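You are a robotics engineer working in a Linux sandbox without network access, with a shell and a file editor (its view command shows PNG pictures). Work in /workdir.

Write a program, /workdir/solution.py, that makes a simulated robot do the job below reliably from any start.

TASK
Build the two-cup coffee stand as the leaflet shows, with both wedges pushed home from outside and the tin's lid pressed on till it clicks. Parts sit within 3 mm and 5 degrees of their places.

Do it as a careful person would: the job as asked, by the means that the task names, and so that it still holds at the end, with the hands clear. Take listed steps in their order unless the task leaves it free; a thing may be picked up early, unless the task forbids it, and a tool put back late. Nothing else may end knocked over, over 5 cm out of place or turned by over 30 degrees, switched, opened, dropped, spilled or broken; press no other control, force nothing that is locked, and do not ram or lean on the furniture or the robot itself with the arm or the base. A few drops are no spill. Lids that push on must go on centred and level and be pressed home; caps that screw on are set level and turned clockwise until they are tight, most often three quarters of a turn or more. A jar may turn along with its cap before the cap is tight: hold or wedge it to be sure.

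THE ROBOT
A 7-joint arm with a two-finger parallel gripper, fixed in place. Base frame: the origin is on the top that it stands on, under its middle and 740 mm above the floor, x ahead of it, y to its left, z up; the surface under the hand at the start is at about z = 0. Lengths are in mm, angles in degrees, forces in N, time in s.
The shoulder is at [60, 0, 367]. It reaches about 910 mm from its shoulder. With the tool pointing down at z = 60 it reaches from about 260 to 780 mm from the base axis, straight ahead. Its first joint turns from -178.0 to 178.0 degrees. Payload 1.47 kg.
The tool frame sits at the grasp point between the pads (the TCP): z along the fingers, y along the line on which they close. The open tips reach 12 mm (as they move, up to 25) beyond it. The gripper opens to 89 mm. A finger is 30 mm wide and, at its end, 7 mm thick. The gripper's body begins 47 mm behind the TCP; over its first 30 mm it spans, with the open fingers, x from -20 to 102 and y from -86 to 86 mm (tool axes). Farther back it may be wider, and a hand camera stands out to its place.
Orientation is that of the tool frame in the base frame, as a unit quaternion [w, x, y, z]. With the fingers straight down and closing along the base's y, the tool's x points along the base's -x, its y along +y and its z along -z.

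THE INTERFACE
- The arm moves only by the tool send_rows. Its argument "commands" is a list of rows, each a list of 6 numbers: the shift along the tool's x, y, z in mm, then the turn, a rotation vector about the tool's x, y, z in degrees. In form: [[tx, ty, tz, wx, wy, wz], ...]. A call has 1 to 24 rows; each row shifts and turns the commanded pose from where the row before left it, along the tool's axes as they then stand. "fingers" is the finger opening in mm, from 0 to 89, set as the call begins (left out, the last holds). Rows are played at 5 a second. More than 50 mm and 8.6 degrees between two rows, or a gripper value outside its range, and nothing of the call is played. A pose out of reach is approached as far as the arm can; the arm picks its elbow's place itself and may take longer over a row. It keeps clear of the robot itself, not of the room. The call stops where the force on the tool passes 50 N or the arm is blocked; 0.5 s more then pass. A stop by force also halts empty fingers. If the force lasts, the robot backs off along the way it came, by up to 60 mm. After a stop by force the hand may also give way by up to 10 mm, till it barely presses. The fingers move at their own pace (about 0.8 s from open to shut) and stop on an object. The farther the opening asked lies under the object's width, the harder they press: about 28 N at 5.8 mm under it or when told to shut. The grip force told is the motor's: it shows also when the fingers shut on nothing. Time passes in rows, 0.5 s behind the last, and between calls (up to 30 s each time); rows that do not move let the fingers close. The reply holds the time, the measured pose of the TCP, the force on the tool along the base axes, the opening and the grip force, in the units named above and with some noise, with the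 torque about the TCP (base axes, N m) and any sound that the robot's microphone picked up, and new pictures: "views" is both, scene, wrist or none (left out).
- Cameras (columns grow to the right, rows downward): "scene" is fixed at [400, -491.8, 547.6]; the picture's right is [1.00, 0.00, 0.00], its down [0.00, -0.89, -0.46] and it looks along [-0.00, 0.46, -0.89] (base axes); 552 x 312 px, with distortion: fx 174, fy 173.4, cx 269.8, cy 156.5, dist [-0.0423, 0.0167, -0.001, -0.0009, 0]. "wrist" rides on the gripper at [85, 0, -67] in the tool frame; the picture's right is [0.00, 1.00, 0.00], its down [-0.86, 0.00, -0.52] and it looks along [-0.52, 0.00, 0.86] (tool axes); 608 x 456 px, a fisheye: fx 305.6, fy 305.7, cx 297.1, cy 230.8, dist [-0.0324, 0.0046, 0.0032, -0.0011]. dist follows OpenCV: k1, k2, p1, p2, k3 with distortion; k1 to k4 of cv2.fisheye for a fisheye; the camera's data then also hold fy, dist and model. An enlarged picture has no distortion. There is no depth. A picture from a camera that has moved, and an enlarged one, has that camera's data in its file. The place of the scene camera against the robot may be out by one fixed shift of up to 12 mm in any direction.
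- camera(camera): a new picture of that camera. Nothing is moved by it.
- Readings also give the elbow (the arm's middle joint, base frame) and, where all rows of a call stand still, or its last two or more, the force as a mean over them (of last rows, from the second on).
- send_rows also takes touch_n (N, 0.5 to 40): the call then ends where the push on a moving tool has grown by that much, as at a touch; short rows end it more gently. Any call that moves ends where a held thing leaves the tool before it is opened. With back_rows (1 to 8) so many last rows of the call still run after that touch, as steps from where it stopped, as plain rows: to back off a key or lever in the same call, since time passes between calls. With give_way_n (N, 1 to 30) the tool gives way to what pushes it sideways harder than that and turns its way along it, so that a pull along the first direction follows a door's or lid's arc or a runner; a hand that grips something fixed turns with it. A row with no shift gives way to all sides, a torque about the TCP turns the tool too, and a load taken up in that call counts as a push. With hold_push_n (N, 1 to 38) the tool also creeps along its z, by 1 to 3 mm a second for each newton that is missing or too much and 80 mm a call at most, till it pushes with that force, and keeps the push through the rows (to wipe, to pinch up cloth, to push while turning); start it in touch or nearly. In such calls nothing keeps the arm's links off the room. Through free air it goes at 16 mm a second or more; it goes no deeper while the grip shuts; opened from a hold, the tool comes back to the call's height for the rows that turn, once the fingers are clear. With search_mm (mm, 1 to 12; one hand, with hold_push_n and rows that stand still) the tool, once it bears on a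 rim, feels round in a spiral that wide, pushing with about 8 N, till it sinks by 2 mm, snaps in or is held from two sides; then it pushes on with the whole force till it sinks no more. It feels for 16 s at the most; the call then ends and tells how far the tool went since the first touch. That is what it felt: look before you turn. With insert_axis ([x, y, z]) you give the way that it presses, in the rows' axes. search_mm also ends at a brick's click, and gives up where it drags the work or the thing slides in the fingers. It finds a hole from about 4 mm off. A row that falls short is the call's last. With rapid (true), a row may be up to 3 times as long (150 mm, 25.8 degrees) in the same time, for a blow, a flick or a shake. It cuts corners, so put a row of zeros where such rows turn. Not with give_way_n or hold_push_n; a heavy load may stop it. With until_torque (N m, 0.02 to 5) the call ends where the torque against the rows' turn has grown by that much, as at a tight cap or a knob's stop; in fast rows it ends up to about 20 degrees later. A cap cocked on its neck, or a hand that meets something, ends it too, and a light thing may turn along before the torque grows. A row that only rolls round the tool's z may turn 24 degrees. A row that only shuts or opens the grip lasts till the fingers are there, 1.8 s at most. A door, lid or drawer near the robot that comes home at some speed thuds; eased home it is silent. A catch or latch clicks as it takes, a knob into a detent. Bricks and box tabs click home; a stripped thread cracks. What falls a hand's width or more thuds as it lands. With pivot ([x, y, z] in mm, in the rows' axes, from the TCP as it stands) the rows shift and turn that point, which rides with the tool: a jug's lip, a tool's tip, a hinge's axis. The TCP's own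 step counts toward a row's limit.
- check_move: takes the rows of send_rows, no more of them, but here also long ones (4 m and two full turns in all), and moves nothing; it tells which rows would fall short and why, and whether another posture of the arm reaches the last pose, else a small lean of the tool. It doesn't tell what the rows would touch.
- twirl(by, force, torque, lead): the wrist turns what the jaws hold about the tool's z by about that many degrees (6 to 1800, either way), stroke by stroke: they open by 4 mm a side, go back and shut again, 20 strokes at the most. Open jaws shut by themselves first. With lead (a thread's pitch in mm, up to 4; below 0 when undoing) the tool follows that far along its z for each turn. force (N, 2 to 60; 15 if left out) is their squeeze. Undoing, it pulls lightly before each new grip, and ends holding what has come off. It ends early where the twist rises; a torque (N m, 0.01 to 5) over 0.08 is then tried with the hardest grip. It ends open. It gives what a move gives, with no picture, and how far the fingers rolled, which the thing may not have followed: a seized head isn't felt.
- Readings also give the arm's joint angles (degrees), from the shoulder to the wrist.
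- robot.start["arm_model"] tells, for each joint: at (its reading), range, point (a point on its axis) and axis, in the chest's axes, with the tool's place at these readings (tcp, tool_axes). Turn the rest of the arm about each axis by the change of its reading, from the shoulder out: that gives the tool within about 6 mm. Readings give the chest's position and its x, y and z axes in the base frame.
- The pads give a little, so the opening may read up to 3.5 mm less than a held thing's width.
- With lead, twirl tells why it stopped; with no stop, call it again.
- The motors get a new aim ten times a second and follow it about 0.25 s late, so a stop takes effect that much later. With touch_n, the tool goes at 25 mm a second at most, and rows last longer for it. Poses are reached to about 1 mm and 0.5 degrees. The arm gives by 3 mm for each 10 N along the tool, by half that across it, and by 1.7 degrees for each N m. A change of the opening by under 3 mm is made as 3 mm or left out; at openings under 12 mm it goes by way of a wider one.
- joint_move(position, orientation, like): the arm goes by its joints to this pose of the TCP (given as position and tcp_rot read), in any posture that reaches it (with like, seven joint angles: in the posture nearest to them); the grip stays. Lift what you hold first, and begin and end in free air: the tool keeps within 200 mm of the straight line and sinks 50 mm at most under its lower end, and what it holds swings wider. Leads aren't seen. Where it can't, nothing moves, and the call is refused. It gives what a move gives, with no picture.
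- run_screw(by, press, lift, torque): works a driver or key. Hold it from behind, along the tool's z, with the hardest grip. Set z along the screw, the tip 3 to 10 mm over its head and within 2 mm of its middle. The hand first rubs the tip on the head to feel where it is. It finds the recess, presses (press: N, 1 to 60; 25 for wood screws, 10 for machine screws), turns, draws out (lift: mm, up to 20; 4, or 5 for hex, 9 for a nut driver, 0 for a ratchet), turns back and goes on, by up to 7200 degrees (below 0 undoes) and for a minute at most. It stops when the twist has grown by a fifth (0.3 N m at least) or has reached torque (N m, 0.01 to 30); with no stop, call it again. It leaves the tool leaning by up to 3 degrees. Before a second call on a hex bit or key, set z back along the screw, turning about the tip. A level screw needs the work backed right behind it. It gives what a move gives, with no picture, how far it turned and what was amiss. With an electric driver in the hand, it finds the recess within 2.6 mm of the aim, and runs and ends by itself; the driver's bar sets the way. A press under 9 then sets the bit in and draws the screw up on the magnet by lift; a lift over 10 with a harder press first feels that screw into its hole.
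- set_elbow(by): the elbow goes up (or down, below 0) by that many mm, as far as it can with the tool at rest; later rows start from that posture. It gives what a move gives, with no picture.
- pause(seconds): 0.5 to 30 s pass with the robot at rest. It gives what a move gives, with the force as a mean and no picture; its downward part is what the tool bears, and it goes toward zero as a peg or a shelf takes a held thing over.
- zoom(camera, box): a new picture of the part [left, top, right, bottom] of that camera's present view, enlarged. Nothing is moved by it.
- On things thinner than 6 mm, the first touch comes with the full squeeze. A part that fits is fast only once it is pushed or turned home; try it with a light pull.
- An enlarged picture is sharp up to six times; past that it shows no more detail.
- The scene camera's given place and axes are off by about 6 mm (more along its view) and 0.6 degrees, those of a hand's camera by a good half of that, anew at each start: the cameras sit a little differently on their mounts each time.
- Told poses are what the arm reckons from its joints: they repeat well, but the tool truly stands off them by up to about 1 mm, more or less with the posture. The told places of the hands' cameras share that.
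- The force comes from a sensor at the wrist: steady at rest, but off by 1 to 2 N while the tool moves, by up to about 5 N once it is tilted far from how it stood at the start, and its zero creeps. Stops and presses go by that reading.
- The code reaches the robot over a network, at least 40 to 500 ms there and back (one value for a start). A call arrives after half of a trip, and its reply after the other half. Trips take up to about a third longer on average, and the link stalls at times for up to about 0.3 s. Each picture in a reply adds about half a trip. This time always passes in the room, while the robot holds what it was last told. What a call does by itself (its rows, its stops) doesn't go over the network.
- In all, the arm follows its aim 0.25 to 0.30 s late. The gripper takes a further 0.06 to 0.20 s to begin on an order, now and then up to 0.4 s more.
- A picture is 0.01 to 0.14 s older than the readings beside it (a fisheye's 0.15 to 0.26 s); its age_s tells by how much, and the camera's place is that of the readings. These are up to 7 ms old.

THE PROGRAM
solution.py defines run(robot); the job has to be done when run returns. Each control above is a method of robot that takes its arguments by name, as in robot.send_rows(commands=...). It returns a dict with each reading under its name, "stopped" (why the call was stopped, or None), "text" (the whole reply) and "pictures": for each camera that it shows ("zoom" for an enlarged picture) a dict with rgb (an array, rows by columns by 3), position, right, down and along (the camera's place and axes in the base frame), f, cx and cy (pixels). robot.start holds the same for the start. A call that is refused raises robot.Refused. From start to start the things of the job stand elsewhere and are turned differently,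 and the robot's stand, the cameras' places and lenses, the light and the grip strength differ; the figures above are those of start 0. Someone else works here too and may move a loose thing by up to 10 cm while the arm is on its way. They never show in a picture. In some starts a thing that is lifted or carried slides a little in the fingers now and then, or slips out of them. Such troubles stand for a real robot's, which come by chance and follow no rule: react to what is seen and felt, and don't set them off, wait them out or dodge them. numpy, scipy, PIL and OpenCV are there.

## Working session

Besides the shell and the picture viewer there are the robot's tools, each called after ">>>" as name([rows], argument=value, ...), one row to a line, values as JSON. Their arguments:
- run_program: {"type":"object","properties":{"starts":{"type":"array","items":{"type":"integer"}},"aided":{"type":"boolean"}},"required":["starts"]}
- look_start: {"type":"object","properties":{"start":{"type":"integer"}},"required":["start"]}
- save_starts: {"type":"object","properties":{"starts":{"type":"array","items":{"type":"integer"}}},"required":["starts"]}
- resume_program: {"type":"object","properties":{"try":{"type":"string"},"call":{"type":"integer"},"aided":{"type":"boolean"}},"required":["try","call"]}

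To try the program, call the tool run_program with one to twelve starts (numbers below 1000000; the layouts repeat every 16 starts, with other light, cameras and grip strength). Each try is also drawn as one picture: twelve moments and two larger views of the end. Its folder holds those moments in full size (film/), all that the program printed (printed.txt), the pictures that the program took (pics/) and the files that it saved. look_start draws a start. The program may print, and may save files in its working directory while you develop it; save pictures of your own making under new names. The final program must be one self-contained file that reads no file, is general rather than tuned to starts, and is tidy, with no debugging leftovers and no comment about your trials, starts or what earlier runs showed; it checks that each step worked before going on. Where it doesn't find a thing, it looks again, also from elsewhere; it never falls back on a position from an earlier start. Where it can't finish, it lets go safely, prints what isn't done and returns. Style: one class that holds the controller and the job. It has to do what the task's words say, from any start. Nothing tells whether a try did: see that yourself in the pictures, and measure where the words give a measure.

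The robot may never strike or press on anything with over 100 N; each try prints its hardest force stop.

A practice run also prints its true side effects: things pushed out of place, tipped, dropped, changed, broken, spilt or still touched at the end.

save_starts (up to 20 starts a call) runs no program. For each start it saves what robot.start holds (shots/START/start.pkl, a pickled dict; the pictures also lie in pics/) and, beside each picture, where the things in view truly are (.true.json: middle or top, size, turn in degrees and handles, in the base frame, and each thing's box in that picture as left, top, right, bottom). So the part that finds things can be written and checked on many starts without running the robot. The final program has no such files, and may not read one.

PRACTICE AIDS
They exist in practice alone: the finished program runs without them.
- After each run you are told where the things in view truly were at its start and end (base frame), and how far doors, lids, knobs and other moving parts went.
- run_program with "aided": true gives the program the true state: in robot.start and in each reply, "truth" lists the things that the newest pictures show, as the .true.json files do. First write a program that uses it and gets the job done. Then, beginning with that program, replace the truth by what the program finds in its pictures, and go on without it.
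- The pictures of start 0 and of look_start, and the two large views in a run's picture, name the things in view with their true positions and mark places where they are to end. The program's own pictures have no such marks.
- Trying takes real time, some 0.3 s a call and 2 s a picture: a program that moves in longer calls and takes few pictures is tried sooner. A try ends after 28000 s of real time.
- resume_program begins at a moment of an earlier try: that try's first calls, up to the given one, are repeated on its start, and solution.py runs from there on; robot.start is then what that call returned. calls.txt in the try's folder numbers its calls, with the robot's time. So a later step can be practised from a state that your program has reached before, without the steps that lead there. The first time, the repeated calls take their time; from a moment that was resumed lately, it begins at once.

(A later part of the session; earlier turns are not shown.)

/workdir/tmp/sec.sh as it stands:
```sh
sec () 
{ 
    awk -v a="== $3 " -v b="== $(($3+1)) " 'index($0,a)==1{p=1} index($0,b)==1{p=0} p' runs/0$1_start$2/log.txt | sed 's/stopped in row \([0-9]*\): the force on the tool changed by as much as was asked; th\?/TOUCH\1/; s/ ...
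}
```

```bash
cd /workdir; cat src/d_job.py
```

```text
    # ------------------------------------------------------------ planning

    def hover(self, T):
        """The pose from which the hand comes down to T."""
        return self.within_reach(T @ pose(z=-85))

    def grip_room(self, grip, T, others, opening=None):
        """The room that the hand has at the tool pose T and on its way there; below 0 where it cannot get there."""
        opened, shut = hand_shape(opening or grip.opening), hand_shape(grip.width)
        if lowest(shut, T) < 1 or apply(T, opened.pieces[-3])[:, 2].min() < 8:
            return -1
        room = self.room(opened, T, others)
        if room < 0 or not self.wrist_fits(T, others) or self.posture(T @ pose(z=-25)) is None:
            return -1
        hover = self.hover(T)
        if hover is None:
            return -1
        for shape, at in [(shut, T), (opened, T @ pose(z=-25))] + [(opened, raised(hover, by)) for by in (0, 70, 140)]:
            if room > 0:
                room = self.room(shape, at, others, room)
        return room

    def wrist_fits(self, T, others):
        """Whether the arm reaches T with its wrist clear of things; near straight, that may swing to any side."""
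        joints = self.posture(T)
        if joints is None:
            return False
        wrist = pose(*apply(inv(T), self.forward(joints)[1][5]))
        turns = (0,) if joints[5] > 15 else (0, 90, 180, 270)
        return all(gap(WRIST, T @ pose(yaw=turn) @ wrist, other.shape, other.T, 1) > 0
                   for turn in turns for other in others)

    def strain(self, T):
        """A cost for a wrist that is wound far round."""
        joints = self.posture(T)
        return np.inf if joints is None else max(0, abs(joints[6]) - 60) / 25

    def spin_for(self, part, grip):
        """The turn about its own axis that a part is best put in with, or None if the hand has no room there."""
        options, seat, fit = [], self.base.T @ part.place, FITS[part.kind]
        for spin in SPINS.get(part.kind, (0,)):
            T = raised(seat, grip.drop) @ pose(yaw=spin) @ grip.T
            over = raised(T, fit.depth + 45)
            if part.kind == "wedge":
                T, over = shifted(T, -14 * seat[:3, 0]), shifted(over, -46 * seat[:3, 0])
            room = self.grip_room(grip, T, self.others(part), grip.width + 6)
            if room > 0.3 and self.posture(over) is not None:
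                if not spin and part.kind not in ROUND:
                    return 0
                options.append((self.strain(T) - min(room, 12), spin))
        return min(options)[1] if options else None

    def choose_grip(self, part, others, refused=()):
        """The best grip, if any, for a part among others; its spin is None if the part has to be set down again."""
        best, least = None, np.inf
        for grip in chain(grips_for(part.kind, part.T), top_grips(part.shape, part.T)):
            if grip.cost >= least:
                break
            if grip.number in refused or not fits_round(part.kind, grip):
                continue
            T = part.T @ grip.T
            room = self.grip_room(grip, T, others)
            if room < 1 and grip.opening > grip.width + 7:
                grip.opening, grip.cost = grip.width + 7, grip.cost + 80
                room = self.grip_room(grip, T, others)
            if room < 1:
                continue
            cost, grip.spin = grip.cost + 2 * max(0, 10 - room) + self.strain(T), None
            if cost < least and grip.final and part.place is not None:
                grip.spin = self.spin_for(part, grip)
                cost += 30 if grip.spin is None else 25 * (grip.spin != 0 and part.kind in FRONTED)
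            if cost < least and grip.spin is None:
                cost += abs(grip.lean) / 4 if grip.drags else way_down(part.shape, part.T, grip)[1]
            if cost < least:
                best, least = grip, cost
        return best

    def final_grips(self, part, T):
        """The grips that take a part which lies like T straight to its place."""
        return [grip for grip in grips_for(part.kind, T)
                if grip.final and (not grip.lean or tilt_of(T) > 45) and fits_round(part.kind, grip)
                and (part.place is None or part.kind in ROUND or self.spin_for(part, grip) is not None)]

    @staticmethod
    def righting_grips(part, T):
        """Some grips with which a part that lies like T can be set down more upright."""
        grips = (grip for grip in grips_for(part.kind, T) if tilt_of(T) > 45 and fits_round(part.kind, grip)
                 and way_down(part.shape, T, grip)[1] < tilt_of(T) - 45)
        return list(islice(grips, 10))

    def with_stand(self, part):
        """The other things, and those that the finished stand will add."""
        return self.others(part) + [self.thing(kind, self.base.T @ place) for kind, place in STEPS]

    @staticmethod
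    def spots(area, near, inner=230, step=20):
        """Points of an area of the table that are within easy reach, the nearest to a point first."""
        spots = grid(range(-300, 700, step), range(-800, 800, step), 0)
        reach = norm((spots - SHOULDER)[:, :2], axis=1)
        spots = spots[(depth_outside(spots, area) < 0) & (reach > inner) & (reach < 620), :2]
        return spots[np.argsort(norm(spots - near[:2], axis=1))]

    def free_spot(self, part, grip, origin):
        """A pose on the table, near the origin, where this grip can put a part and a better one can take it."""
        others, crowd = self.others(part), self.with_stand(part)
        attitude, _, rest = way_down(part.shape, origin, grip)
        betters = self.final_grips(part, rest) + self.righting_grips(part, rest)
        for area, inner, wanted in ((self.field, 400, 45), (self.field, 400, 25), (self.field, 400, 12),
                                    (self.table, 230, 25), (self.table, 230, 5)):
            for spot in self.spots(area, origin[:3, 3], inner):
                for turn in sorted(range(-150, 181, 30), key=abs):
                    T, lying = pose(*spot, 0, turn) @ attitude, pose(*spot, 0, turn) @ rest
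                    if self.room(part.shape, T, crowd, wanted) < wanted:
                        if part.shape.radius > 60:
                            continue
                        break
                    if self.grip_room(grip, T @ grip.T, others) > min(wanted, 10) - 2 and (not betters or any(
                            self.grip_room(better, lying @ better.T, crowd) > min(wanted, 20) - 2
                            for better in betters)):
                        return T
        raise RuntimeError(f"there is no free spot for the {part.kind}")

    def drag_spot(self, part, grip, origin):
        """A pose on the table to which a part can be dragged with this grip, and where a better grip has room."""
        others, middle, hand = self.others(part), apply(origin, part.shape.middle), hand_shape(grip.width)
        betters = self.final_grips(part, origin)
        if tilt_of(origin) > 10:
            betters = [any_grip for any_grip in grips_for(part.kind, origin)
                       if abs(any_grip.lean) < 15 and fits_round(part.kind, any_grip)]
        for wanted in (18, 10, 3):
            for spot in self.spots(self.table, middle, 230, 10)[:400]:
                T = shifted(origin, [*(spot - middle[:2]), 0])
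                way = [(between(origin, T, share), share ** 2 * wanted) for share in (1, 0.6, 0.3)]
                nearer = shifted(T, [*6 * unit(SHOULDER[:2] - spot), 0])
                if (all(self.room(part.shape, at, others) > need for at, need in way)
                        and all(self.room(hand, at @ grip.T, others) > 0 for at, _ in way)
                        and self.grip_room(grip, T @ grip.T, others) > 2
                        and any(self.grip_room(better, T @ better.T, others) > min(wanted, 10)
                                and self.posture(nearer @ better.T) is not None for better in betters)):
                    return T
        raise RuntimeError(f"there is no free spot for the {part.kind}")

    # ------------------------------------------------------------ taking

    def pick(self, part):
        """Takes a part and lifts it clear."""
        refused, just_found = set(), False
        for _ in range(8):
            grip, planned = self.choose_grip(part, self.others(part), refused), part.T
            if grip is None:
                self.make_room(part)
                continue
            self.fingers(grip.opening)
            self.travel(self.hover(part.T @ grip.T))
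            reach = 25 if part.kind == "board" else 8
            view = self.close_up(part, reach + 6)
            if not (self.measure(part, view, reach, TURNS.get(part.kind, (0,))) or just_found):
                self.find_again(part, apply(part.T, part.shape.middle))
                just_found = apart(part.shape, part.T, planned) < 4
                continue
            if tilt_of(part.T) > 45:
                part.T = settled(part.kind, part.T, [view])
            if apart(part.shape, part.T, planned) > 6 or tilt_of(inv(planned) @ part.T) > 90:
                continue
            hover, T = self.aim, part.T @ grip.T
            if not self.feasible(rows_along(hover, T @ pose(z=-25), 20) + rows_along(T @ pose(z=-25), T, 13)):
                refused.add(grip.number)
                continue
            there = self.move(T @ pose(z=-25), touch=4) and self.move(T, touch=4)
            if there and self.grasp(part, grip, just_found):
                if not grip.drags:
                    self.lift(part)
                return
            self.fingers(grip.opening)
            self.move(T @ pose(z=min(-25, (inv(T) @ self.aim)[2, 3])))
            self.move(hover)
            self.look_round(part)
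            just_found = apart(part.shape, part.T, planned) < 4
            if just_found and not there:
                refused.add(grip.number)
        raise RuntimeError(f"the {part.kind} could not be taken")

    def make_room(self, part):
        """Sets aside the nearest of the loose parts that leave the hand no room to take a part."""
        others = sorted(self.others(part), key=lambda other: norm((other.T - part.T)[:3, 3]))
        loose = [other for other in others if other.kind in LOOSE[1:] and other.place is None][:3]
        if self.choose_grip(part, [other for other in others if not any(other is one for one in loose)]):
            for other in loose:
                if self.choose_grip(other, self.others(other)):
                    self.persist(other, self.set_aside)
                    return
        raise RuntimeError(f"the hand has no room to take the {part.kind}")

    def look_round(self, part):
        """Measures a part and its loose neighbours anew."""
        near = apply(part.T, part.shape.middle)
        self.find_again(part, near)
        for other in self.others(part):
            middle = apply(other.T, other.shape.middle)
            if other.kind in LOOSE and other.seat is None and norm(middle - near) < 160 and not self.confirm(other):
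                self.find_again(other, middle)

    def grasp(self, part, grip, just_found):
        """Shuts the fingers on the part if it is still between them."""
        planned = part.T
        seen = self.measure(part, self.close_up(part), spread=(1, 1, 0, 0, 0, 1), least=0.33)
        if not (seen or just_found) or apart(part.shape, part.T, planned) > 2.5:
            return False
        firm = grip.drags in (None, "pinched")
        self.fingers(0 if firm else grip.width + 1.5)
        if not grip.width - 5.5 < self.width < grip.width + 2.5:
            return False
        in_hand = inv(self.tool) @ part.T
        in_hand[1, 3] -= (in_hand @ grip.T)[1, 3]
        in_hand = in_hand @ grip.aligned
        self.held, part.seat = Record(part=part, T=in_hand, width=firm * self.width, grip=grip, origin=part.T), None
        return True

    def lift(self, part):
        """Draws the held part out of where it stands, and backs away along the fingers."""
        in_slot = lowest(part.shape, part.T) > 2
        self.go(raised(self.aim, FITS[part.kind].depth + 10) if in_slot else self.aim @ pose(z=-25), touch=20, pace=8)
        self.go(self.within_reach(self.aim @ pose(z=-60)), pace=25)

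    def measure_held(self):
        """Measures how the part sits in the fingers, where it may have slid or swung; gives how well it showed."""
        part, grip = self.held.part, self.held.grip
        view = self.close_up(part, 20)
        expected, pads = view.tool @ self.held.T, view.tool @ pose(z=tip_reach(grip.width) - 8, roll=90)
        part.T, best = self.fit(part, expected, [view], pads, (0.5, 0.5, 0.3, 0.2, 0.3, 0.3))
        first = best
        if best < 0.85:
            seeds = [turned(expected, pads, turn) for turn in (1.5, -1.5, *range(-21, 22, 3)) if turn]
            seeds += [expected @ pose(yaw=turn) for turn in range(-16, 17, 4) if turn and part.kind == "cup"]
            slid, swung = self.search(part, [view], [expected], pads, 25), self.search(part, [view], seeds, pads, 16)
            for start in slid + swung[:12]:
                T, score = self.fit(part, start, [view], pads, (1, 1, 0.3, 0.2, 0.3, 0.7))
                change = T @ inv(expected)
                slide = apply(change, pads[:3, 3]) - pads[:3, 3]
                score -= 0.04 + 0.008 * (norm([*slide[:2], max(0, slide[2])]) + norm(untwist(change)[3:]))
                if score > max(best, 0.35):
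                    part.T, best = T, score
        self.last_fit = Record(T=part.T, share=best, first=first, view=view, expected=expected, pads=pads)
        self.held.T = inv(view.tool) @ part.T
        return best

    def over_bare_table(self, goal):
        """The tool's pose, moved sideways till the camera has nothing but the table behind the held part."""
        part, others = self.held.part, self.others(self.held.part)
        eye, middle = apply(goal, self.mount[:3, 3]), apply(goal @ self.held.T, part.shape.middle)
        behind = eye + (middle - eye) * eye[2] / max(eye[2] - middle[2], 1)
        for wanted in (60, 40, 25):
            for spot in self.spots(self.table, behind):
                T = shifted(goal, np.r_[spot, 0] - behind * [1, 1, 0])
                if (self.room(SHAPES["dish"], pose(*spot), others, wanted) >= wanted and self.posture(T) is not None
                        and self.room(hand_shape(40), T, others) > 20 < self.room(part.shape, T @ self.held.T, others)):
                    return T
        return goal

    def release(self):
        """Lets go, at first so little that the part comes to rest between the pads, and takes the hand back."""
        grip, self.held = self.held.grip, None
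        self.send([[0.0] * 6] * 6, fingers=min(89, self.width + 3.1))
        self.fingers(grip.width + 7)
        self.go(self.aim @ pose(z=-25), pace=12)
        self.fingers(grip.opening)
        self.go(self.within_reach(self.aim @ pose(z=-55)))

    def fetch(self, part):
< truncated lines 271-299 >
...      part, goal = self.held.part, T @ inv(self.held.T)
        if self.move(raised(goal, 5), touch=4):
            self.move(raised(goal, -3), touch=3, pace=1.5)
        part.T = shifted(T, (part.T - T)[:3, 3] * [1, 1, 0])
        self.release()

    # ------------------------------------------------------------ putting in

    def holder(self, kind, place):
        """The thing on the stand that takes a kind at a place."""
        parts = [thing for thing in self.things if thing.kind == HOLDERS.get(kind) and thing.place is not None]
        return min(parts, key=lambda part: norm((part.place - place)[:3, 3]), default=self.base)

    def seat_of(self, part):
        """Where a part has to go, measured on what it goes into; a cup, loose in its dish, goes by the base."""
        nominal, was = self.base.T @ part.place, self.base.T
        holder = self.base if part.kind == "cup" else self.holder(part.kind, part.place)
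        if part.kind in BLIND:
            return nominal
        view = self.snap(nominal[:3, 3], 85 if holder is self.base else 60)
        if not self.measure(holder, view, reach=5, spread=(1, 1, 0, 0, 0, 0.1), frame=nominal, least=0.4):
            self.measure(holder, view, reach=8, turns=(0, 1, -1, 2, -2), frame=nominal, least=0.5)
        if holder is self.base:
            self.follow_base(was)
            return self.base.T @ part.place
        seat = holder.T @ inv(holder.place) @ part.place
        return shifted(nominal, (seat - nominal)[:3, 3]) if holder.kind in ROUND else seat

    def follow_base(self, was):
        """Moves what is built on the base along with it."""
        for part in self.things:
            if part.seat is not None:
                part.T, part.seat = self.base.T @ inv(was) @ part.T, self.base.T @ inv(was) @ part.seat

    def bring(self, over, low):
        """Measures the held part in the fingers and carries it by the pose over to the pose low.

        What shows poorly against the stand is measured over the bare table, and then only checked for a clear slide.
        """
        self.travel(over @ inv(self.held.T))
        kind = self.held.part.kind
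        if kind == "upright" or self.measure_held() < 0.6:
            self.travel(self.over_bare_table(self.aim))
            if self.measure_held() < 0.25:
                self.held.grip.spin = None
                raise RuntimeError(f"the {kind} has turned in the fingers")
            measured = self.held.T
            self.travel(over @ inv(measured))
            if self.measure_held() < 0.5 or apart(SHAPES[kind], self.held.T, measured) < 4:
                self.held.T = measured
        self.go(low @ inv(self.held.T), touch=4)

    def put(self, part):
        """Carries the held part to its seat, feels it in, centres it if it has play there, and presses it home."""
        fit, spin = FITS[part.kind], pose(yaw=self.held.grip.spin)
        seat = self.base.T @ part.place @ spin
        self.bring(raised(seat, fit.depth + 45), raised(seat, fit.depth + 14))
        seat = self.seat_of(part) @ spin
        self.sounds = []
        self.feel_in(part, seat)
        if part.kind in WITH_PLAY:
            self.move(raised(self.aim, 1.5))
            seat = self.seat_of(part) @ spin
            self.move(shifted(self.aim, (seat - part.T)[:3, 3] * [1, 1, 0]), touch=6)
        self.press(part, seat)
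        part.T, part.seat, part.tries = seat, seat, part.tries + 1
        self.release()

    def feel_in(self, part, seat):
        """Lowers the held part; where it catches on a rim, lifts it a little and tries beside that."""
        fit = FITS[part.kind]
        goal, level, steps = seat @ inv(self.held.T), fit.depth, (9, 6, 4, 2)
        for beside in search_pattern(part.kind, inv(self.held.T)[:3, 1]):
            for height in steps:
                self.go(raised(goal, level + height), touch=6)
                miss = apply(seat, [*beside, fit.lead]) - apply(part.T, [0, 0, fit.lead])
                goal = shifted(goal, 0.6 * miss * [1, 1, 0])
            self.move(raised(goal, -2), touch=4, pace=2 if level < 20 else 3.5)
            level, steps = (part.T - seat)[2, 3], (2.5, 1.5)
            if level < fit.inside + self.held.grip.drop:
                return
        raise RuntimeError(f"the {part.kind} does not go in")

    def press(self, part, seat):
        """Presses the held part home; the arm gives way, so it is sent some way deeper than the seat.

        The rail may have slid down in the fingers unseen, and then seems to stop short.
        """
        fit = FITS[part.kind]
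        slack = fit.inside if part.kind == "rail" else 3.5 + self.held.grip.drop
        self.move(raised(self.aim, (seat - part.T)[2, 3] - 0.5 * fit.push - 3), touch=fit.push, pace=1 + fit.push / 30)
        if (part.T - seat)[2, 3] > slack or part.kind == "lid" and "snap" not in self.sounds:
            raise RuntimeError(f"the {part.kind} does not go home")

    def put_wedge(self, part):
        """Slides the held wedge into its hole from outside, as far as it goes freely.

        The uprights sway under the push, so a short way is checked against where the hole then is.
        """
        seat, holder = self.base.T @ part.place, self.holder(part.kind, part.place)
        self.bring(seat @ pose(-46, 0, 50), seat @ pose(-46, 0, 12))
        seat, stood, height = self.seat_of(part), holder.T, 1.2
        for beside in (0, 1.5, -1.5, 3, -3):
            if not self.move(seat @ pose(-43, beside, height) @ inv(self.held.T), touch=4, pace=4):
                height = min(5, (inv(seat) @ part.T)[2, 3] + 1)
            self.move(seat @ pose(-14, beside, height) @ inv(self.held.T), touch=3, pace=2.5)
            entered = (inv(seat) @ part.T)[0, 3] > -27 or (inv(self.seat_of(part)) @ part.T)[0, 3] > -32
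            holder.T = stood
            if entered:
                part.seat = seat
                self.release()
                return
            self.move(seat @ pose(-43, beside, height) @ inv(self.held.T), touch=8)
        raise RuntimeError("the wedge does not go in")

    def squeeze_home(self, part, seat):
        """Squeezes a wedge home against its tenon, since a plain push would slide the whole stand.

        The hand leans, so that the outer finger pushes low on the head while the inner one clears the wedge's tip.
        """
        def astride(opening, lean, slack=0):
            sine, cosine = np.sin(np.radians(lean)), np.cos(np.radians(lean))
            height = max(4, 14 - opening * sine)
            outer_tip = pose(18 + slack - (opening - (23.5 - height) * sine) / cosine, 0, height, pitch=-lean)
            return seat @ outer_tip @ pose(opening / 2) @ attitude @ pose(z=-tip_reach(opening))

        def squeeze(lean, home):
            widths, under = [np.inf] * 3, 7
            while self.width > home + 0.8 and widths[-3] - self.width > 0.7:
                widths.append(self.width)
                goal = astride(max(self.width - 3.5, home), lean)
                self.send(rows_along(self.aim, goal, 40) + [[0.0] * 6], fingers=self.width - under)
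                self.aim, under = goal, min(12, under + 2 * (widths[-1] - self.width < 1.5))

        attitude = min(pointing_down(90), pointing_down(-90), key=lambda T: self.strain(raised(seat @ T, 30)))
        self.fingers(80)
        self.travel(raised(astride(80, 11, 4), 55))
        self.go(astride(80, 11, 4), touch=4)
        self.go(astride(80, 11, 1))
        for _ in range(3):
            squeeze(11, 36.5)
            self.fingers(self.width + 6)
            self.go(astride(self.width, 0, 2))
            squeeze(0, 34)
            self.fingers(0)
            home = self.width < 34.8
            self.fingers(self.width + 12)
            if home:
                break
            self.go(astride(self.width, 11, 2))
        part.T, part.seat, part.tries = seat, seat, part.tries + 1
        self.go(raised(self.aim, 65))

    def seated(self, part):
        """Looks whether a part sits in its seat; more loosely for those that their slots leave no choice."""
        view, turns = self.close_up(part, 12), (0,) if part.kind in ROUND else (0, 4, -4)
        if part.kind == "scoop":
            leans = [part.seat @ pose(pitch=pitch, roll=roll) for pitch in (0, 2, -2, 4, -4) for roll in (0, 3.5, -3.5)]
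            part.T = max((self.fit(part, T, [view], part.seat, (0.5, 0.5, 0.5, 2, 2, 2)) for T in leans),
                         key=lambda fit: fit[1] - 0.015 * tilt_of(fit[0]))[0]
        elif part.kind == "cup":
            part.seat = self.seat_of(part)
        if not self.measure(part, view, 8, turns, (2, 2, 1, 2, 2, 2)):
            raise RuntimeError(f"the {part.kind} is not seen in its place")
        turn = untwist(inv(part.seat) @ part.T)[3:] if part.kind not in ROUND else tilt_of(part.T)
        facing = part.kind not in FRONTED or abs(yaw_of(inv(self.base.T @ part.place) @ part.seat)) < 10
        slack = 2 if part.kind in ("upright", "rail", "board", "lid") or part.tries > 2 else 1
        self.report(part)
        near = apart(part.shape, part.T, part.seat) < (2.2 if part.kind == "cup" else 2.5) * slack
        return facing and near and norm(turn) < 3.5 * slack

    # ------------------------------------------------------------ the job

    def persist(self, part, attempt):
        """Repeats an attempt on a part till it gives True, and gets over the troubles on the way."""
        troubles, recovered = [], True
        for _ in range(16):
            try:
                if not recovered:
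                    self.recover(part, troubles[-1])
                recovered = True
                if attempt(part):
                    return
            except RuntimeError as trouble:
                troubles, recovered = troubles + [trouble], False
                if len(troubles) > 5:
                    raise
        raise RuntimeError(f"the {part.kind} does not stay in its place")

    def recover(self, part, trouble):
        """Backs away after a trouble, and looks for the part if it is no longer in the hand.

        The base is seen from afar here, so a small shift counts only where no closer look will follow.
        """
        print(f"Trying again, since {trouble}.")
        self.aim = lost_at = self.tool
        if self.held and self.held.grip.drags:
            self.release()
        clear = self.within_reach(raised(self.aim, 50))
        if clear is not None:
            self.move(clear, touch=15)
        was, least = self.base.T, 1.5 if self.held and part.kind in BLIND else 4.5
        if self.confirm(self.base) and norm((self.base.T - was)[:3, 3]) + abs(yaw_of(inv(was) @ self.base.T)) > least:
            self.follow_base(was)
        else:
            self.base.T = was
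        if not self.held:
            self.find_again(part, apply(lost_at, [0, 0, 30]))

    def advance(self, part):
        """Takes a part a step nearer to its place; True once it is seen to sit there."""
        if not self.held:
            if part.seat is not None and self.seated(part):
                return True
            seat = self.base.T @ part.place if part.seat is None else part.seat
            off = apply(inv(seat), part.T[:3, 3])
            if part.kind == "wedge" and -34 < off[0] < 5 and norm(off[1:]) < 6:
                self.squeeze_home(part, seat)
                return False
            self.pick(part)
        if self.held.grip.spin is None:
            self.fetch(part)
        elif part.kind == "wedge":
            self.put_wedge(part)
        else:
            self.put(part)
        return False

    def set_aside(self, part):
        """Takes a part to a free spot; True once it stands there."""
        if not self.held:
            self.pick(part)
        self.fetch(part)
        return tilt_of(part.T) < 10

    def clear_away(self, part):
        """Sets a part aside if the growing stand would leave the hand no room to take it; True once it has room."""
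        crowd, grips = self.with_stand(part), [] if self.held else self.final_grips(part, part.T)
        return any(self.grip_room(grip, part.T @ grip.T, crowd) > 8 for grip in grips) or self.set_aside(part)

    def verify(self, part):
        """Tells whether a part is still in its place, with any handle to the front, and puts it back if not."""
        was = part.T
        if not self.confirm(part) or part.kind == "collar" and apart(part.shape, part.T, was) > 4:
            self.find_again(part, apply(was, part.shape.middle))
        askew = part.kind in WITH_PLAY and abs(yaw_of(inv(part.seat) @ part.T)) > 3.5
        if askew or apart(part.shape, part.T, was) > 4:
            self.persist(part, self.advance)
            return False
        part.T = was
        return True

    def install(self, kind, place):
        """Takes the nearest part of a kind to a place, once that which is to hold it is seen to be there."""
        holder = self.holder(kind, place)
        if holder.kind in ROUND:
            self.verify(holder)
        parts = [thing for thing in self.things if thing.kind == kind and thing.place is None]
        part = min(parts, key=lambda thing: norm((thing.T - self.base.T @ place)[:2, 3]))
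        part.place = place
        self.persist(part, self.advance)

    def clear_wedges(self):
        for wedge in [thing for thing in self.things if thing.kind == "wedge"]:
            self.persist(wedge, self.clear_away)

    def review(self, *kinds):
        """Looks once more at parts that only stand in the stand, and again after one had to be put back."""
        parts = [thing for thing in self.things if thing.kind in kinds and thing.seat is not None]
        for _ in range(3):
            if all([self.verify(part) for part in parts]):
                return

    def withdraw(self):
        """Puts a part that is still held back where it was taken, and lifts the hand well clear."""
        self.aim = self.tool
        try:
            if self.held:
                origin = self.held.origin
                self.travel(raised(origin, FITS[self.held.part.kind].depth + 20) @ inv(self.held.T))
                self.set_down(origin)
        finally:
            self.go(self.within_reach(raised(self.aim, max(0, 380 + self.hang(self.aim) - self.aim[2, 3]))), touch=15)

    def build(self):
        to_do = list(STEPS)
        try:
            self.survey()
            while to_do:
                if len(to_do) == len(STEPS) - 2:
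                    self.clear_wedges()
                if to_do[0][0] in ("tin", "board"):
                    self.review("cup")
                self.install(*to_do[0])
                to_do.pop(0)
            self.review("scoop", "lid", "crest", "sock")
        except Exception as trouble:
            print(f"Not done, since {trouble}. Still to put in: {', '.join(kind for kind, _ in to_do) or 'that part'}.")
        try:
            self.withdraw()
        except (RuntimeError, self.robot.Refused) as trouble:
            print(f"The hand stays where it is, since {trouble}.")
```

```bash
cd /workdir; sed -n 268,302p src/d_job.py; cat sheet.py; grep -n "#74[0-9] \|v13[5-7] " runs/077_start94/log.txt | cut -c1-250; sed -n 738,750p runs/077_start94/calls.txt | cut -c1-300
```

```text
        self.go(self.within_reach(self.aim @ pose(z=-55)))

    def fetch(self, part):
        """Brings the held part to a free spot, and sets it down more upright if it had fallen over."""
        origin, grip = self.held.origin, self.held.grip
        if grip.drags:
            self.drag(part, (self.drag_spot(part, grip, origin) - origin)[:3, 3])
        else:
            spot = self.free_spot(part, grip, origin)
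            self.travel(self.hover(spot @ inv(self.held.T)))
            self.measure_held()
            self.go(spot @ inv(self.held.T) @ pose(z=-25), touch=4)
            self.set_down(spot)
        if tilt_of(origin) > 10:
            self.find_again(part, apply(part.T, part.shape.middle), stood=False)

    def drag(self, part, way):
        """Slides the held part over the table."""
        on_top = self.held.grip.drags == "on top"
        if on_top:
            self.move(raised(self.aim, -8), touch=3, pace=2)
        self.move(raised(self.aim, -3 if on_top else 3.5))
        start = self.aim
        for share in np.linspace(0.25, 1, 4):
            self.move(shifted(start, share * way), touch=12, pace=3)
        self.move(raised(self.aim, 12 if on_top else -3), pace=5)
        part.T = shifted(self.held.origin, (self.tool - start)[:3, 3] * [1, 1, 0])
        self.release()

    def set_down(self, T):
        """Lowers the held part till it stands at about this pose, and lets go."""
        part, goal = self.held.part, T @ inv(self.held.T)
        if self.move(raised(goal, 5), touch=4):
            self.move(raised(goal, -3), touch=3, pace=1.5)
        part.T = shifted(T, (part.T - T)[:3, 3] * [1, 1, 0])
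import sys,glob,cv2
from tools import montage
r,st=sys.argv[1].split(':'); d=f'runs/{int(r):03d}_start{st}'; fs=[]
for a in sys.argv[2].split(','):
    if a[0].isdigit():
        lo,hi=(a.split('-')+[a])[:2]
        for n in range(int(lo),int(hi)+1): fs+=sorted(glob.glob(f'{d}/f{n:03d}*.jpg'))
    else: fs+=sorted(glob.glob(f'{d}/f*{a}.jpg'))
montage([cv2.imread(f)[...,::-1] for f in fs],int(sys.argv[3]) if len(sys.argv)>3 else 4,'tmp/a.png',float(sys.argv[4]) if len(sys.argv)>4 else 0.7)
296: v135 board ok 0.98 at [ 314.2 -215.3  188.6   -0.2   -0.5    0.2] d [ 0.3 -0.2 -0.   0.   0.   0. ] TRUE[-2.2  0.3 -0.6] y0 t0/0
297:   #740 t1049.7 send_ {'touch_n': 4} p[297.7, -260.3, 223.1] F[0.1, 0.4, 0.2] w59.6/27.7 q[-45, -14, -2, 150, 0, 43, -47] stopped in row 8: the force on the tool changed by as much as was asked; th 
299:   #741 t1051.3 send_ {'touch_n': 10} p[297.6, -260.7, 223.1] F[0.3, 0.7, 0.2] w59.6/27.4 q[-45, -13, -3, 150, 0, 43, -48] stopped in row 5: the force on the tool changed by as much as was asked; th 
301: v136 collar ok 0.50 at [ 306.9 -261.7  190.3  120.     0.2   -0.3] d [-5.4 -6.4 -0.1  0.2  0.1  0.1] TRUE[ 9.2  2.7 12.2] y t180/0
304: v137 collar ok 0.58 at [ 315.7 -258.9  190.3  119.9    0.2   -0.3] d [-2.  -9.  -0.1  0.   0.  -0.1] TRUE[ 0.4 -0.1 12.2] y t180/0
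738 1046.5 s send_rows
739 1047.5 s send_rows
740 1049.7 s send_rows
741 1051.3 s send_rows
742 1053.5 s send_rows
743 1054.7 s send_rows
744 1056.1 s send_rows
745 1057.5 s send_rows
746 1058.7 s send_rows
747 1058.8 s zoom
748 1060.5 s send_rows
749 1061.5 s send_rows
750 1062.6 s joint_move
```

```bash
cd /workdir; source tmp/sec.sh; sec 77 95 15 80 200 | awk '/TOUCH/{n++; if (n>3) next} !/TOUCH/{n=0} {print}'; sec 77 95 16 80 200 | awk '/TOUCH/{n++; if (n>3) next} !/TOUCH/{n=0} {print}'
```

```text
== 15 collar: call 724 t 1185.7 cpu 218
 grip collar #78 lean 0 yaw 46 spin 150 room 25.0
 v136 collar ok 0.97 at [ 216.2 -616.4 -0. 1.1 0. -0. ] d [-0.8 -1.3 -0. -0. 0. -0. ] TRUE[-0.2 -0.6 0.5] y t0/0
 v137 collar ok 0.98 at [ 216.1 -616.4 0. 1.1 -0. 0. ] d [-0. -0. 0. 0. -0. 0.] TRUE[-0.1 -0.6 0.5] y t0/0
 #736 t1206.8 {} p[216.5, -616.4, 316.0] F[-0.6, -1.2, 0.5] w48.0/0.1 stopped in row 7: the held thing left the tool; the commanded pose is now t {'heard': 'thud'}
TROUBLE 737 1207.9 the collar slipped out of the fingers
 v138 base ok 0.99 at [ 314.3 -249.4 27.8 0.3 0. 0. ] d [-0.8 0.7 -0. -0. 0. 0.2]
FIND AGAIN collar [ 216.13 -616.38 0. 1.12 -0. 0. ] near [ 216.13 -616.72 271. ]
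 make_out v[139, 140] collar at [ 216. -616. 11.] 2 -> 0.03 [ 209. -610.2 33. -178.9 -0. 180. ] TRUE[-38. 45.2 -11.5] y t180/180 cpu 1
 make_out v[142, 143] collar at [ 174. -562. 11.] 49 -> 0.88 [ 170.8 -563.7 20.7 179.7 -0.2 179.7] TRUE[ 0.2 -1.3 0.8] y t180/180 cpu 3
FOUND [ 170.81 -563.7 20.66 179.69 -0.17 179.73]
 grip collar #602 lean 22 yaw 15 spin None room 25.0
 v144 collar ok 0.96 at [ 169.7 -564. 20.7 179.7 -0.2 179.7] d [ 1.1 -0.3 0. -0. -0. 0. ] TRUE[ 1.3 -1. 0.8] y t180/180
 v145 collar ok 0.99 at [ 170.2 -563.9 20.7 179.6 -0.2 179.7] d [-0.5 0.1 -0. -0. -0. 0. ] TRUE[ 0.8 -1.1 0.8] y t180/180
 spot [ 169.91 -557.22 31.68 -87.34 -74.52 -108.68] 0.5
 REFUSED joint_move it found no way there; nothing moved [ 90. -535. 184.] [-108. 32. 0. 113. 72. 69. -143.]
 v146 held collar 0.89 0.89 at [ 97. -536.9 69.7 -86.9 -74.4 -109.3] d [-0. 0.3 -0.3 0. 0. 0. ] TRUE[-1.1 -0.3 -0.8] y t95/95
 #778 t1282.4 {'touch_n': 3} p[163.3, -555.2, 27.1] F[-0.9, -0.3, 0.3] w58.4/26.5 TOUCH7 
FIND AGAIN collar [ 170.47 -557.45 31.68 -87.34 -74.52 -108.68] near [ 180.56 -560.23 30.79]
 make_out v[148, 149] collar at [ 141. -544. 11.] 49 -> 0.92 [ 138.5 -546.8 0.3 -0.2 0.3 -0.3] TRUE[-0.5 -0.3 0.2] y t0/0 cpu 3
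FOUND [ 138.48 -546.79 0.26 -0.21 0.28 -0.29]
 grip collar #78 lean 0 yaw 45 spin 150 room 25.0
 v150 collar ok 0.97 at [ 138.1 -547.4 0.3 -0.2 0.3 -0.3] d [-0.4 -0.6 -0. -0. -0. 0. ] TRUE[-0.1 0.3 0.2] y t0/0
 v151 collar ok 0.98 at [ 137.6 -547.7 0.3 -0.2 0.3 -0.3] d [-0.5 -0.4 -0. 0. 0. -0. ] TRUE[0.4 0.7 0.2] y t0/0
 v152 held collar 0.97 0.97 at [ 296.7 -170.6 248.4 149.9 -0.4 -0.1] d [-0.1 0. -0.2 -0. 0. 0.1] TRUE[-0.8 -0.4 -0.9] y t1/0
 v153 board ok 0.88 at [ 314.2 -214.3 188.4 0.1 -0.7 0.4] d [ 2.6 1.2 -0. -0. -0. -0. ] TRUE[-2.1 -0.7 -0.4] y0 t0/1
 #816 t1339.9 {'touch_n': 4} p[298.5, -169.5, 223.2] F[-0.9, -0.3, 1.3] w59.6/27.9 TOUCH9 
 before press [-0.53 -0.29 3.45 -0.18 -0.05 0.09]
 #817 t1341.6 {'touch_n': 10} p[298.3, -169.4, 222.9] F[-1.2, -0.2, 1.6] w59.6/27.6 TOUCH5 
 after press [-0.38 -0.18 3.15 -0.18 0.08 0.27]
 v154 collar ok 1.00 at [ 298.4 -169.7 190.8 150.1 -0.2 0.1] d [-0. 0.4 0.2 0.8 -0.6 0. ] TRUE[-0.5 -0.3 -0.3] y t0/0
 SEATED collar [-0. 0.4 0.2 0.8 -0.6 0. ] nominal [ 1.46 0.54 -0.55] []
== 16 collar: call 824 t 1350.4 cpu 238
 grip collar #183 lean -12 yaw 107 spin None room 25.0
 v155 collar ok 0.94 at [ 187.6 -723.6 -0. 2.2 0. 0. ] d [ 0.2 -1.5 -0. -0. -0. -0. ] TRUE[-0.6 -0.4 0.5] y t0/0
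 v156 collar ok 1.00 at [ 187.5 -723.9 -0. 2.2 0. 0. ] d [-0.1 -0.3 -0. -0. -0. 0. ] TRUE[-0.5 -0.1 0.5] y t0/0
 #835 t1369.5 {'touch_n': 20} p[185.1, -716.9, 53.1] F[-0.8, -0.5, 0.7] w46.4/1.1 stopped in row 5: the held thing left the tool; the commanded pose is now t 
TROUBLE 836 1370.6 the collar slipped out of the fingers
 v157 base ok 0.97 at [ 314.7 -249.9 27.8 0.1 0. 0. ] d [-0.4 0.2 -0. -0. 0. 0. ]
FIND AGAIN collar [ 187.51 -723.9 -0. 2.25 0. 0. ] near [ 187.92 -725.24 8.76]
 make_out v[158, 159] collar at [ 188. -724. 10.] 2 -> 1.00 [ 193.9 -719.6 -0.1 2.3 -0.1 0.1] TRUE[ 0.1 -1.4 0.6] y t0/0 cpu 1
FOUND [ 193.89 -719.57 -0.06 2.28 -0.11 0.06]
 grip collar #105 lean -12 yaw 62 spin None room 25.0
 v160 collar ok 0.96 at [ 193.8 -720.2 -0.1 2.2 -0.1 0.1] d [-0.1 -0.6 0. -0. -0. -0.1] TRUE[ 0.2 -0.8 0.6] y t0/0
 v161 collar ok 1.00 at [ 193.5 -720.6 -0.1 2.2 -0.1 0.1] d [-0.3 -0.5 0. -0. -0. -0. ] TRUE[ 0.5 -0.4 0.6] y t0/0
 spot [ 200. -600. 0. 2.2 0. 0. ] 0.2
 v162 held collar 0.91 0.91 at [ 207.9 -584.2 83.1 2.2 -0.1 0.2] d [ 0.2 0.4 -0.2 -0. -0. -0. ] TRUE[0.1 0.3 0.4] y t0/0
 #865 t1418.3 {'touch_n': 3} p[201.8, -597.9, 29.3] F[-0.7, -0.8, 0.9] w60.0/27.4 TOUCH7 
 grip collar #78 lean 0 yaw 47 spin 30 room 25.0
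 v163 collar ok 0.96 at [ 200.1 -599.9 -0. 2.2 0. -0. ] d [-0.4 0.3 -0. -0. 0. 0. ] TRUE[-0.1 -0.1 0.5] y t0/0
 v164 collar ok 0.98 at [ 200.1 -600.3 -0. 2.2 0. -0. ] d [-0. -0.4 -0. 0. 0. 0. ] TRUE[-0.1 0.3 0.5] y t0/0
 v165 held collar 0.14 0.82 at [ 298.4 -254.1 248.1 30.1 -0.2 -0.1] d [-5.7 0.3 -0.2 0. -0. -0.1] TRUE[ 0.7 1.1 -0.6] y t0/0
 v166 board ok 0.95 at [ 312.1 -215.3 188.4 0.1 -0.7 0.4] d [-2.1 -1. 0. -0. -0. -0. ] TRUE[-0.1 0.3 -0.4] y0 t0/1
 #893 t1458.6 {'touch_n': 4} p[295.1, -265.9, 223.3] F[-1.5, -0.5, 0.8] w58.0/28.3 TOUCH8 
 before press [-0.03 -0.03 4.14 -0.01 0.02 0.15]
 #894 t1460.3 {'touch_n': 10} p[294.6, -266.5, 223.3] F[-1.7, 0.2, 1.2] w58.0/27.5 TOUCH5 
 after press [-0.87 -0.37 4.13 -0.01 0.23 0.01]
 #898 t1466.7 {'fingers': 76.0} p[295.0, -265.6, 248.3] F[-0.7, -0.5, 0.5] w76.0/0.2 {'heard': 'thud, thud'}
 v167 collar ok 0.98 at [ 296.5 -259.8 190.3 30.1 -0.3 0.2] d [ 0.1 0.5 0.4 0.2 0.5 -0.1] TRUE[ 0.5 -0.1 0.2] y t0/0
 SEATED collar [ 0.1 0.5 0.4 0.2 0.5 -0.1] nominal [-0.57 0.37 -1.01] ['thud, thud']
```

```bash
cd /workdir; python sheet.py 77:94 134-137 2 1.0; cp tmp/a.png tmp/a94.png; python sheet.py 77:95 165-170 3 0.8; cp tmp/a.png tmp/a95.png; sed -n 890,900p runs/077_start95/calls.txt; ls runs/077_start95/film; grep -n "drop" src/a_geometry.py src/b_vision.py src/c_class.py | cut -c1-220
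```

```text
890 1455.3 s send_rows
891 1456.4 s send_rows
892 1458.6 s send_rows
893 1460.3 s send_rows
894 1462.2 s send_rows
895 1463.7 s send_rows
896 1465.4 s send_rows
897 1466.7 s send_rows
898 1468.0 s send_rows
899 1468.2 s zoom
900 1469.5 s send_rows
00_0s.png
01_50s.png
02_114s.png
03_183s.png
04_283s.png
05_495s.png
06_683s.png
07_937s.png
08_1153s.png
09_1418s.png
10_1661s.png
11_2025s.png
src/a_geometry.py:387:def pinches(points, width, depths, yaws, cost=0, leans=LEANS, skews=(0,), about=pose(), drop=0, drags=None):
src/a_geometry.py:391:    fingers reach below a flange, the part has to drop the last bit into its seat.
src/a_geometry.py:394:    return [Record(frame=pose(*point) @ about @ pose(yaw=yaw + skew), width=width, depth=depth, lean=lean, drop=drop,
src/a_geometry.py:446:    "collar": pinches((0, 0, 17), 60, (10, 4), AROUND, drop=6),
src/a_geometry.py:449:             + pinches((0, 0, 2), 54, (6,), AROUND, 30, drop=18)
src/a_geometry.py:477:                            number=number, drop=pinch.drop, final=final, drags=pinch.drags,
src/a_geometry.py:489:        yield Record(T=inv(T) @ tool, aligned=pose(), width=2, opening=3.5, lean=lean, number=(yaw, lean), drop=0,
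src/a_geometry.py:517:        drop = max(0, 1.5 - lowest(hand, at @ grip.T), 10 - apply(at @ grip.T, hand.pieces[-3])[:, 2].min())
src/a_geometry.py:520:            options.append((tilt + drop + abs(wrap(5 * (i - settled(i)))) / 4 + lean / 10, i, drop))
src/a_geometry.py:521:    cost, i, drop = min(options)
src/a_geometry.py:522:    return raised(poses[i], drop), cost, poses[settled(i)]
```

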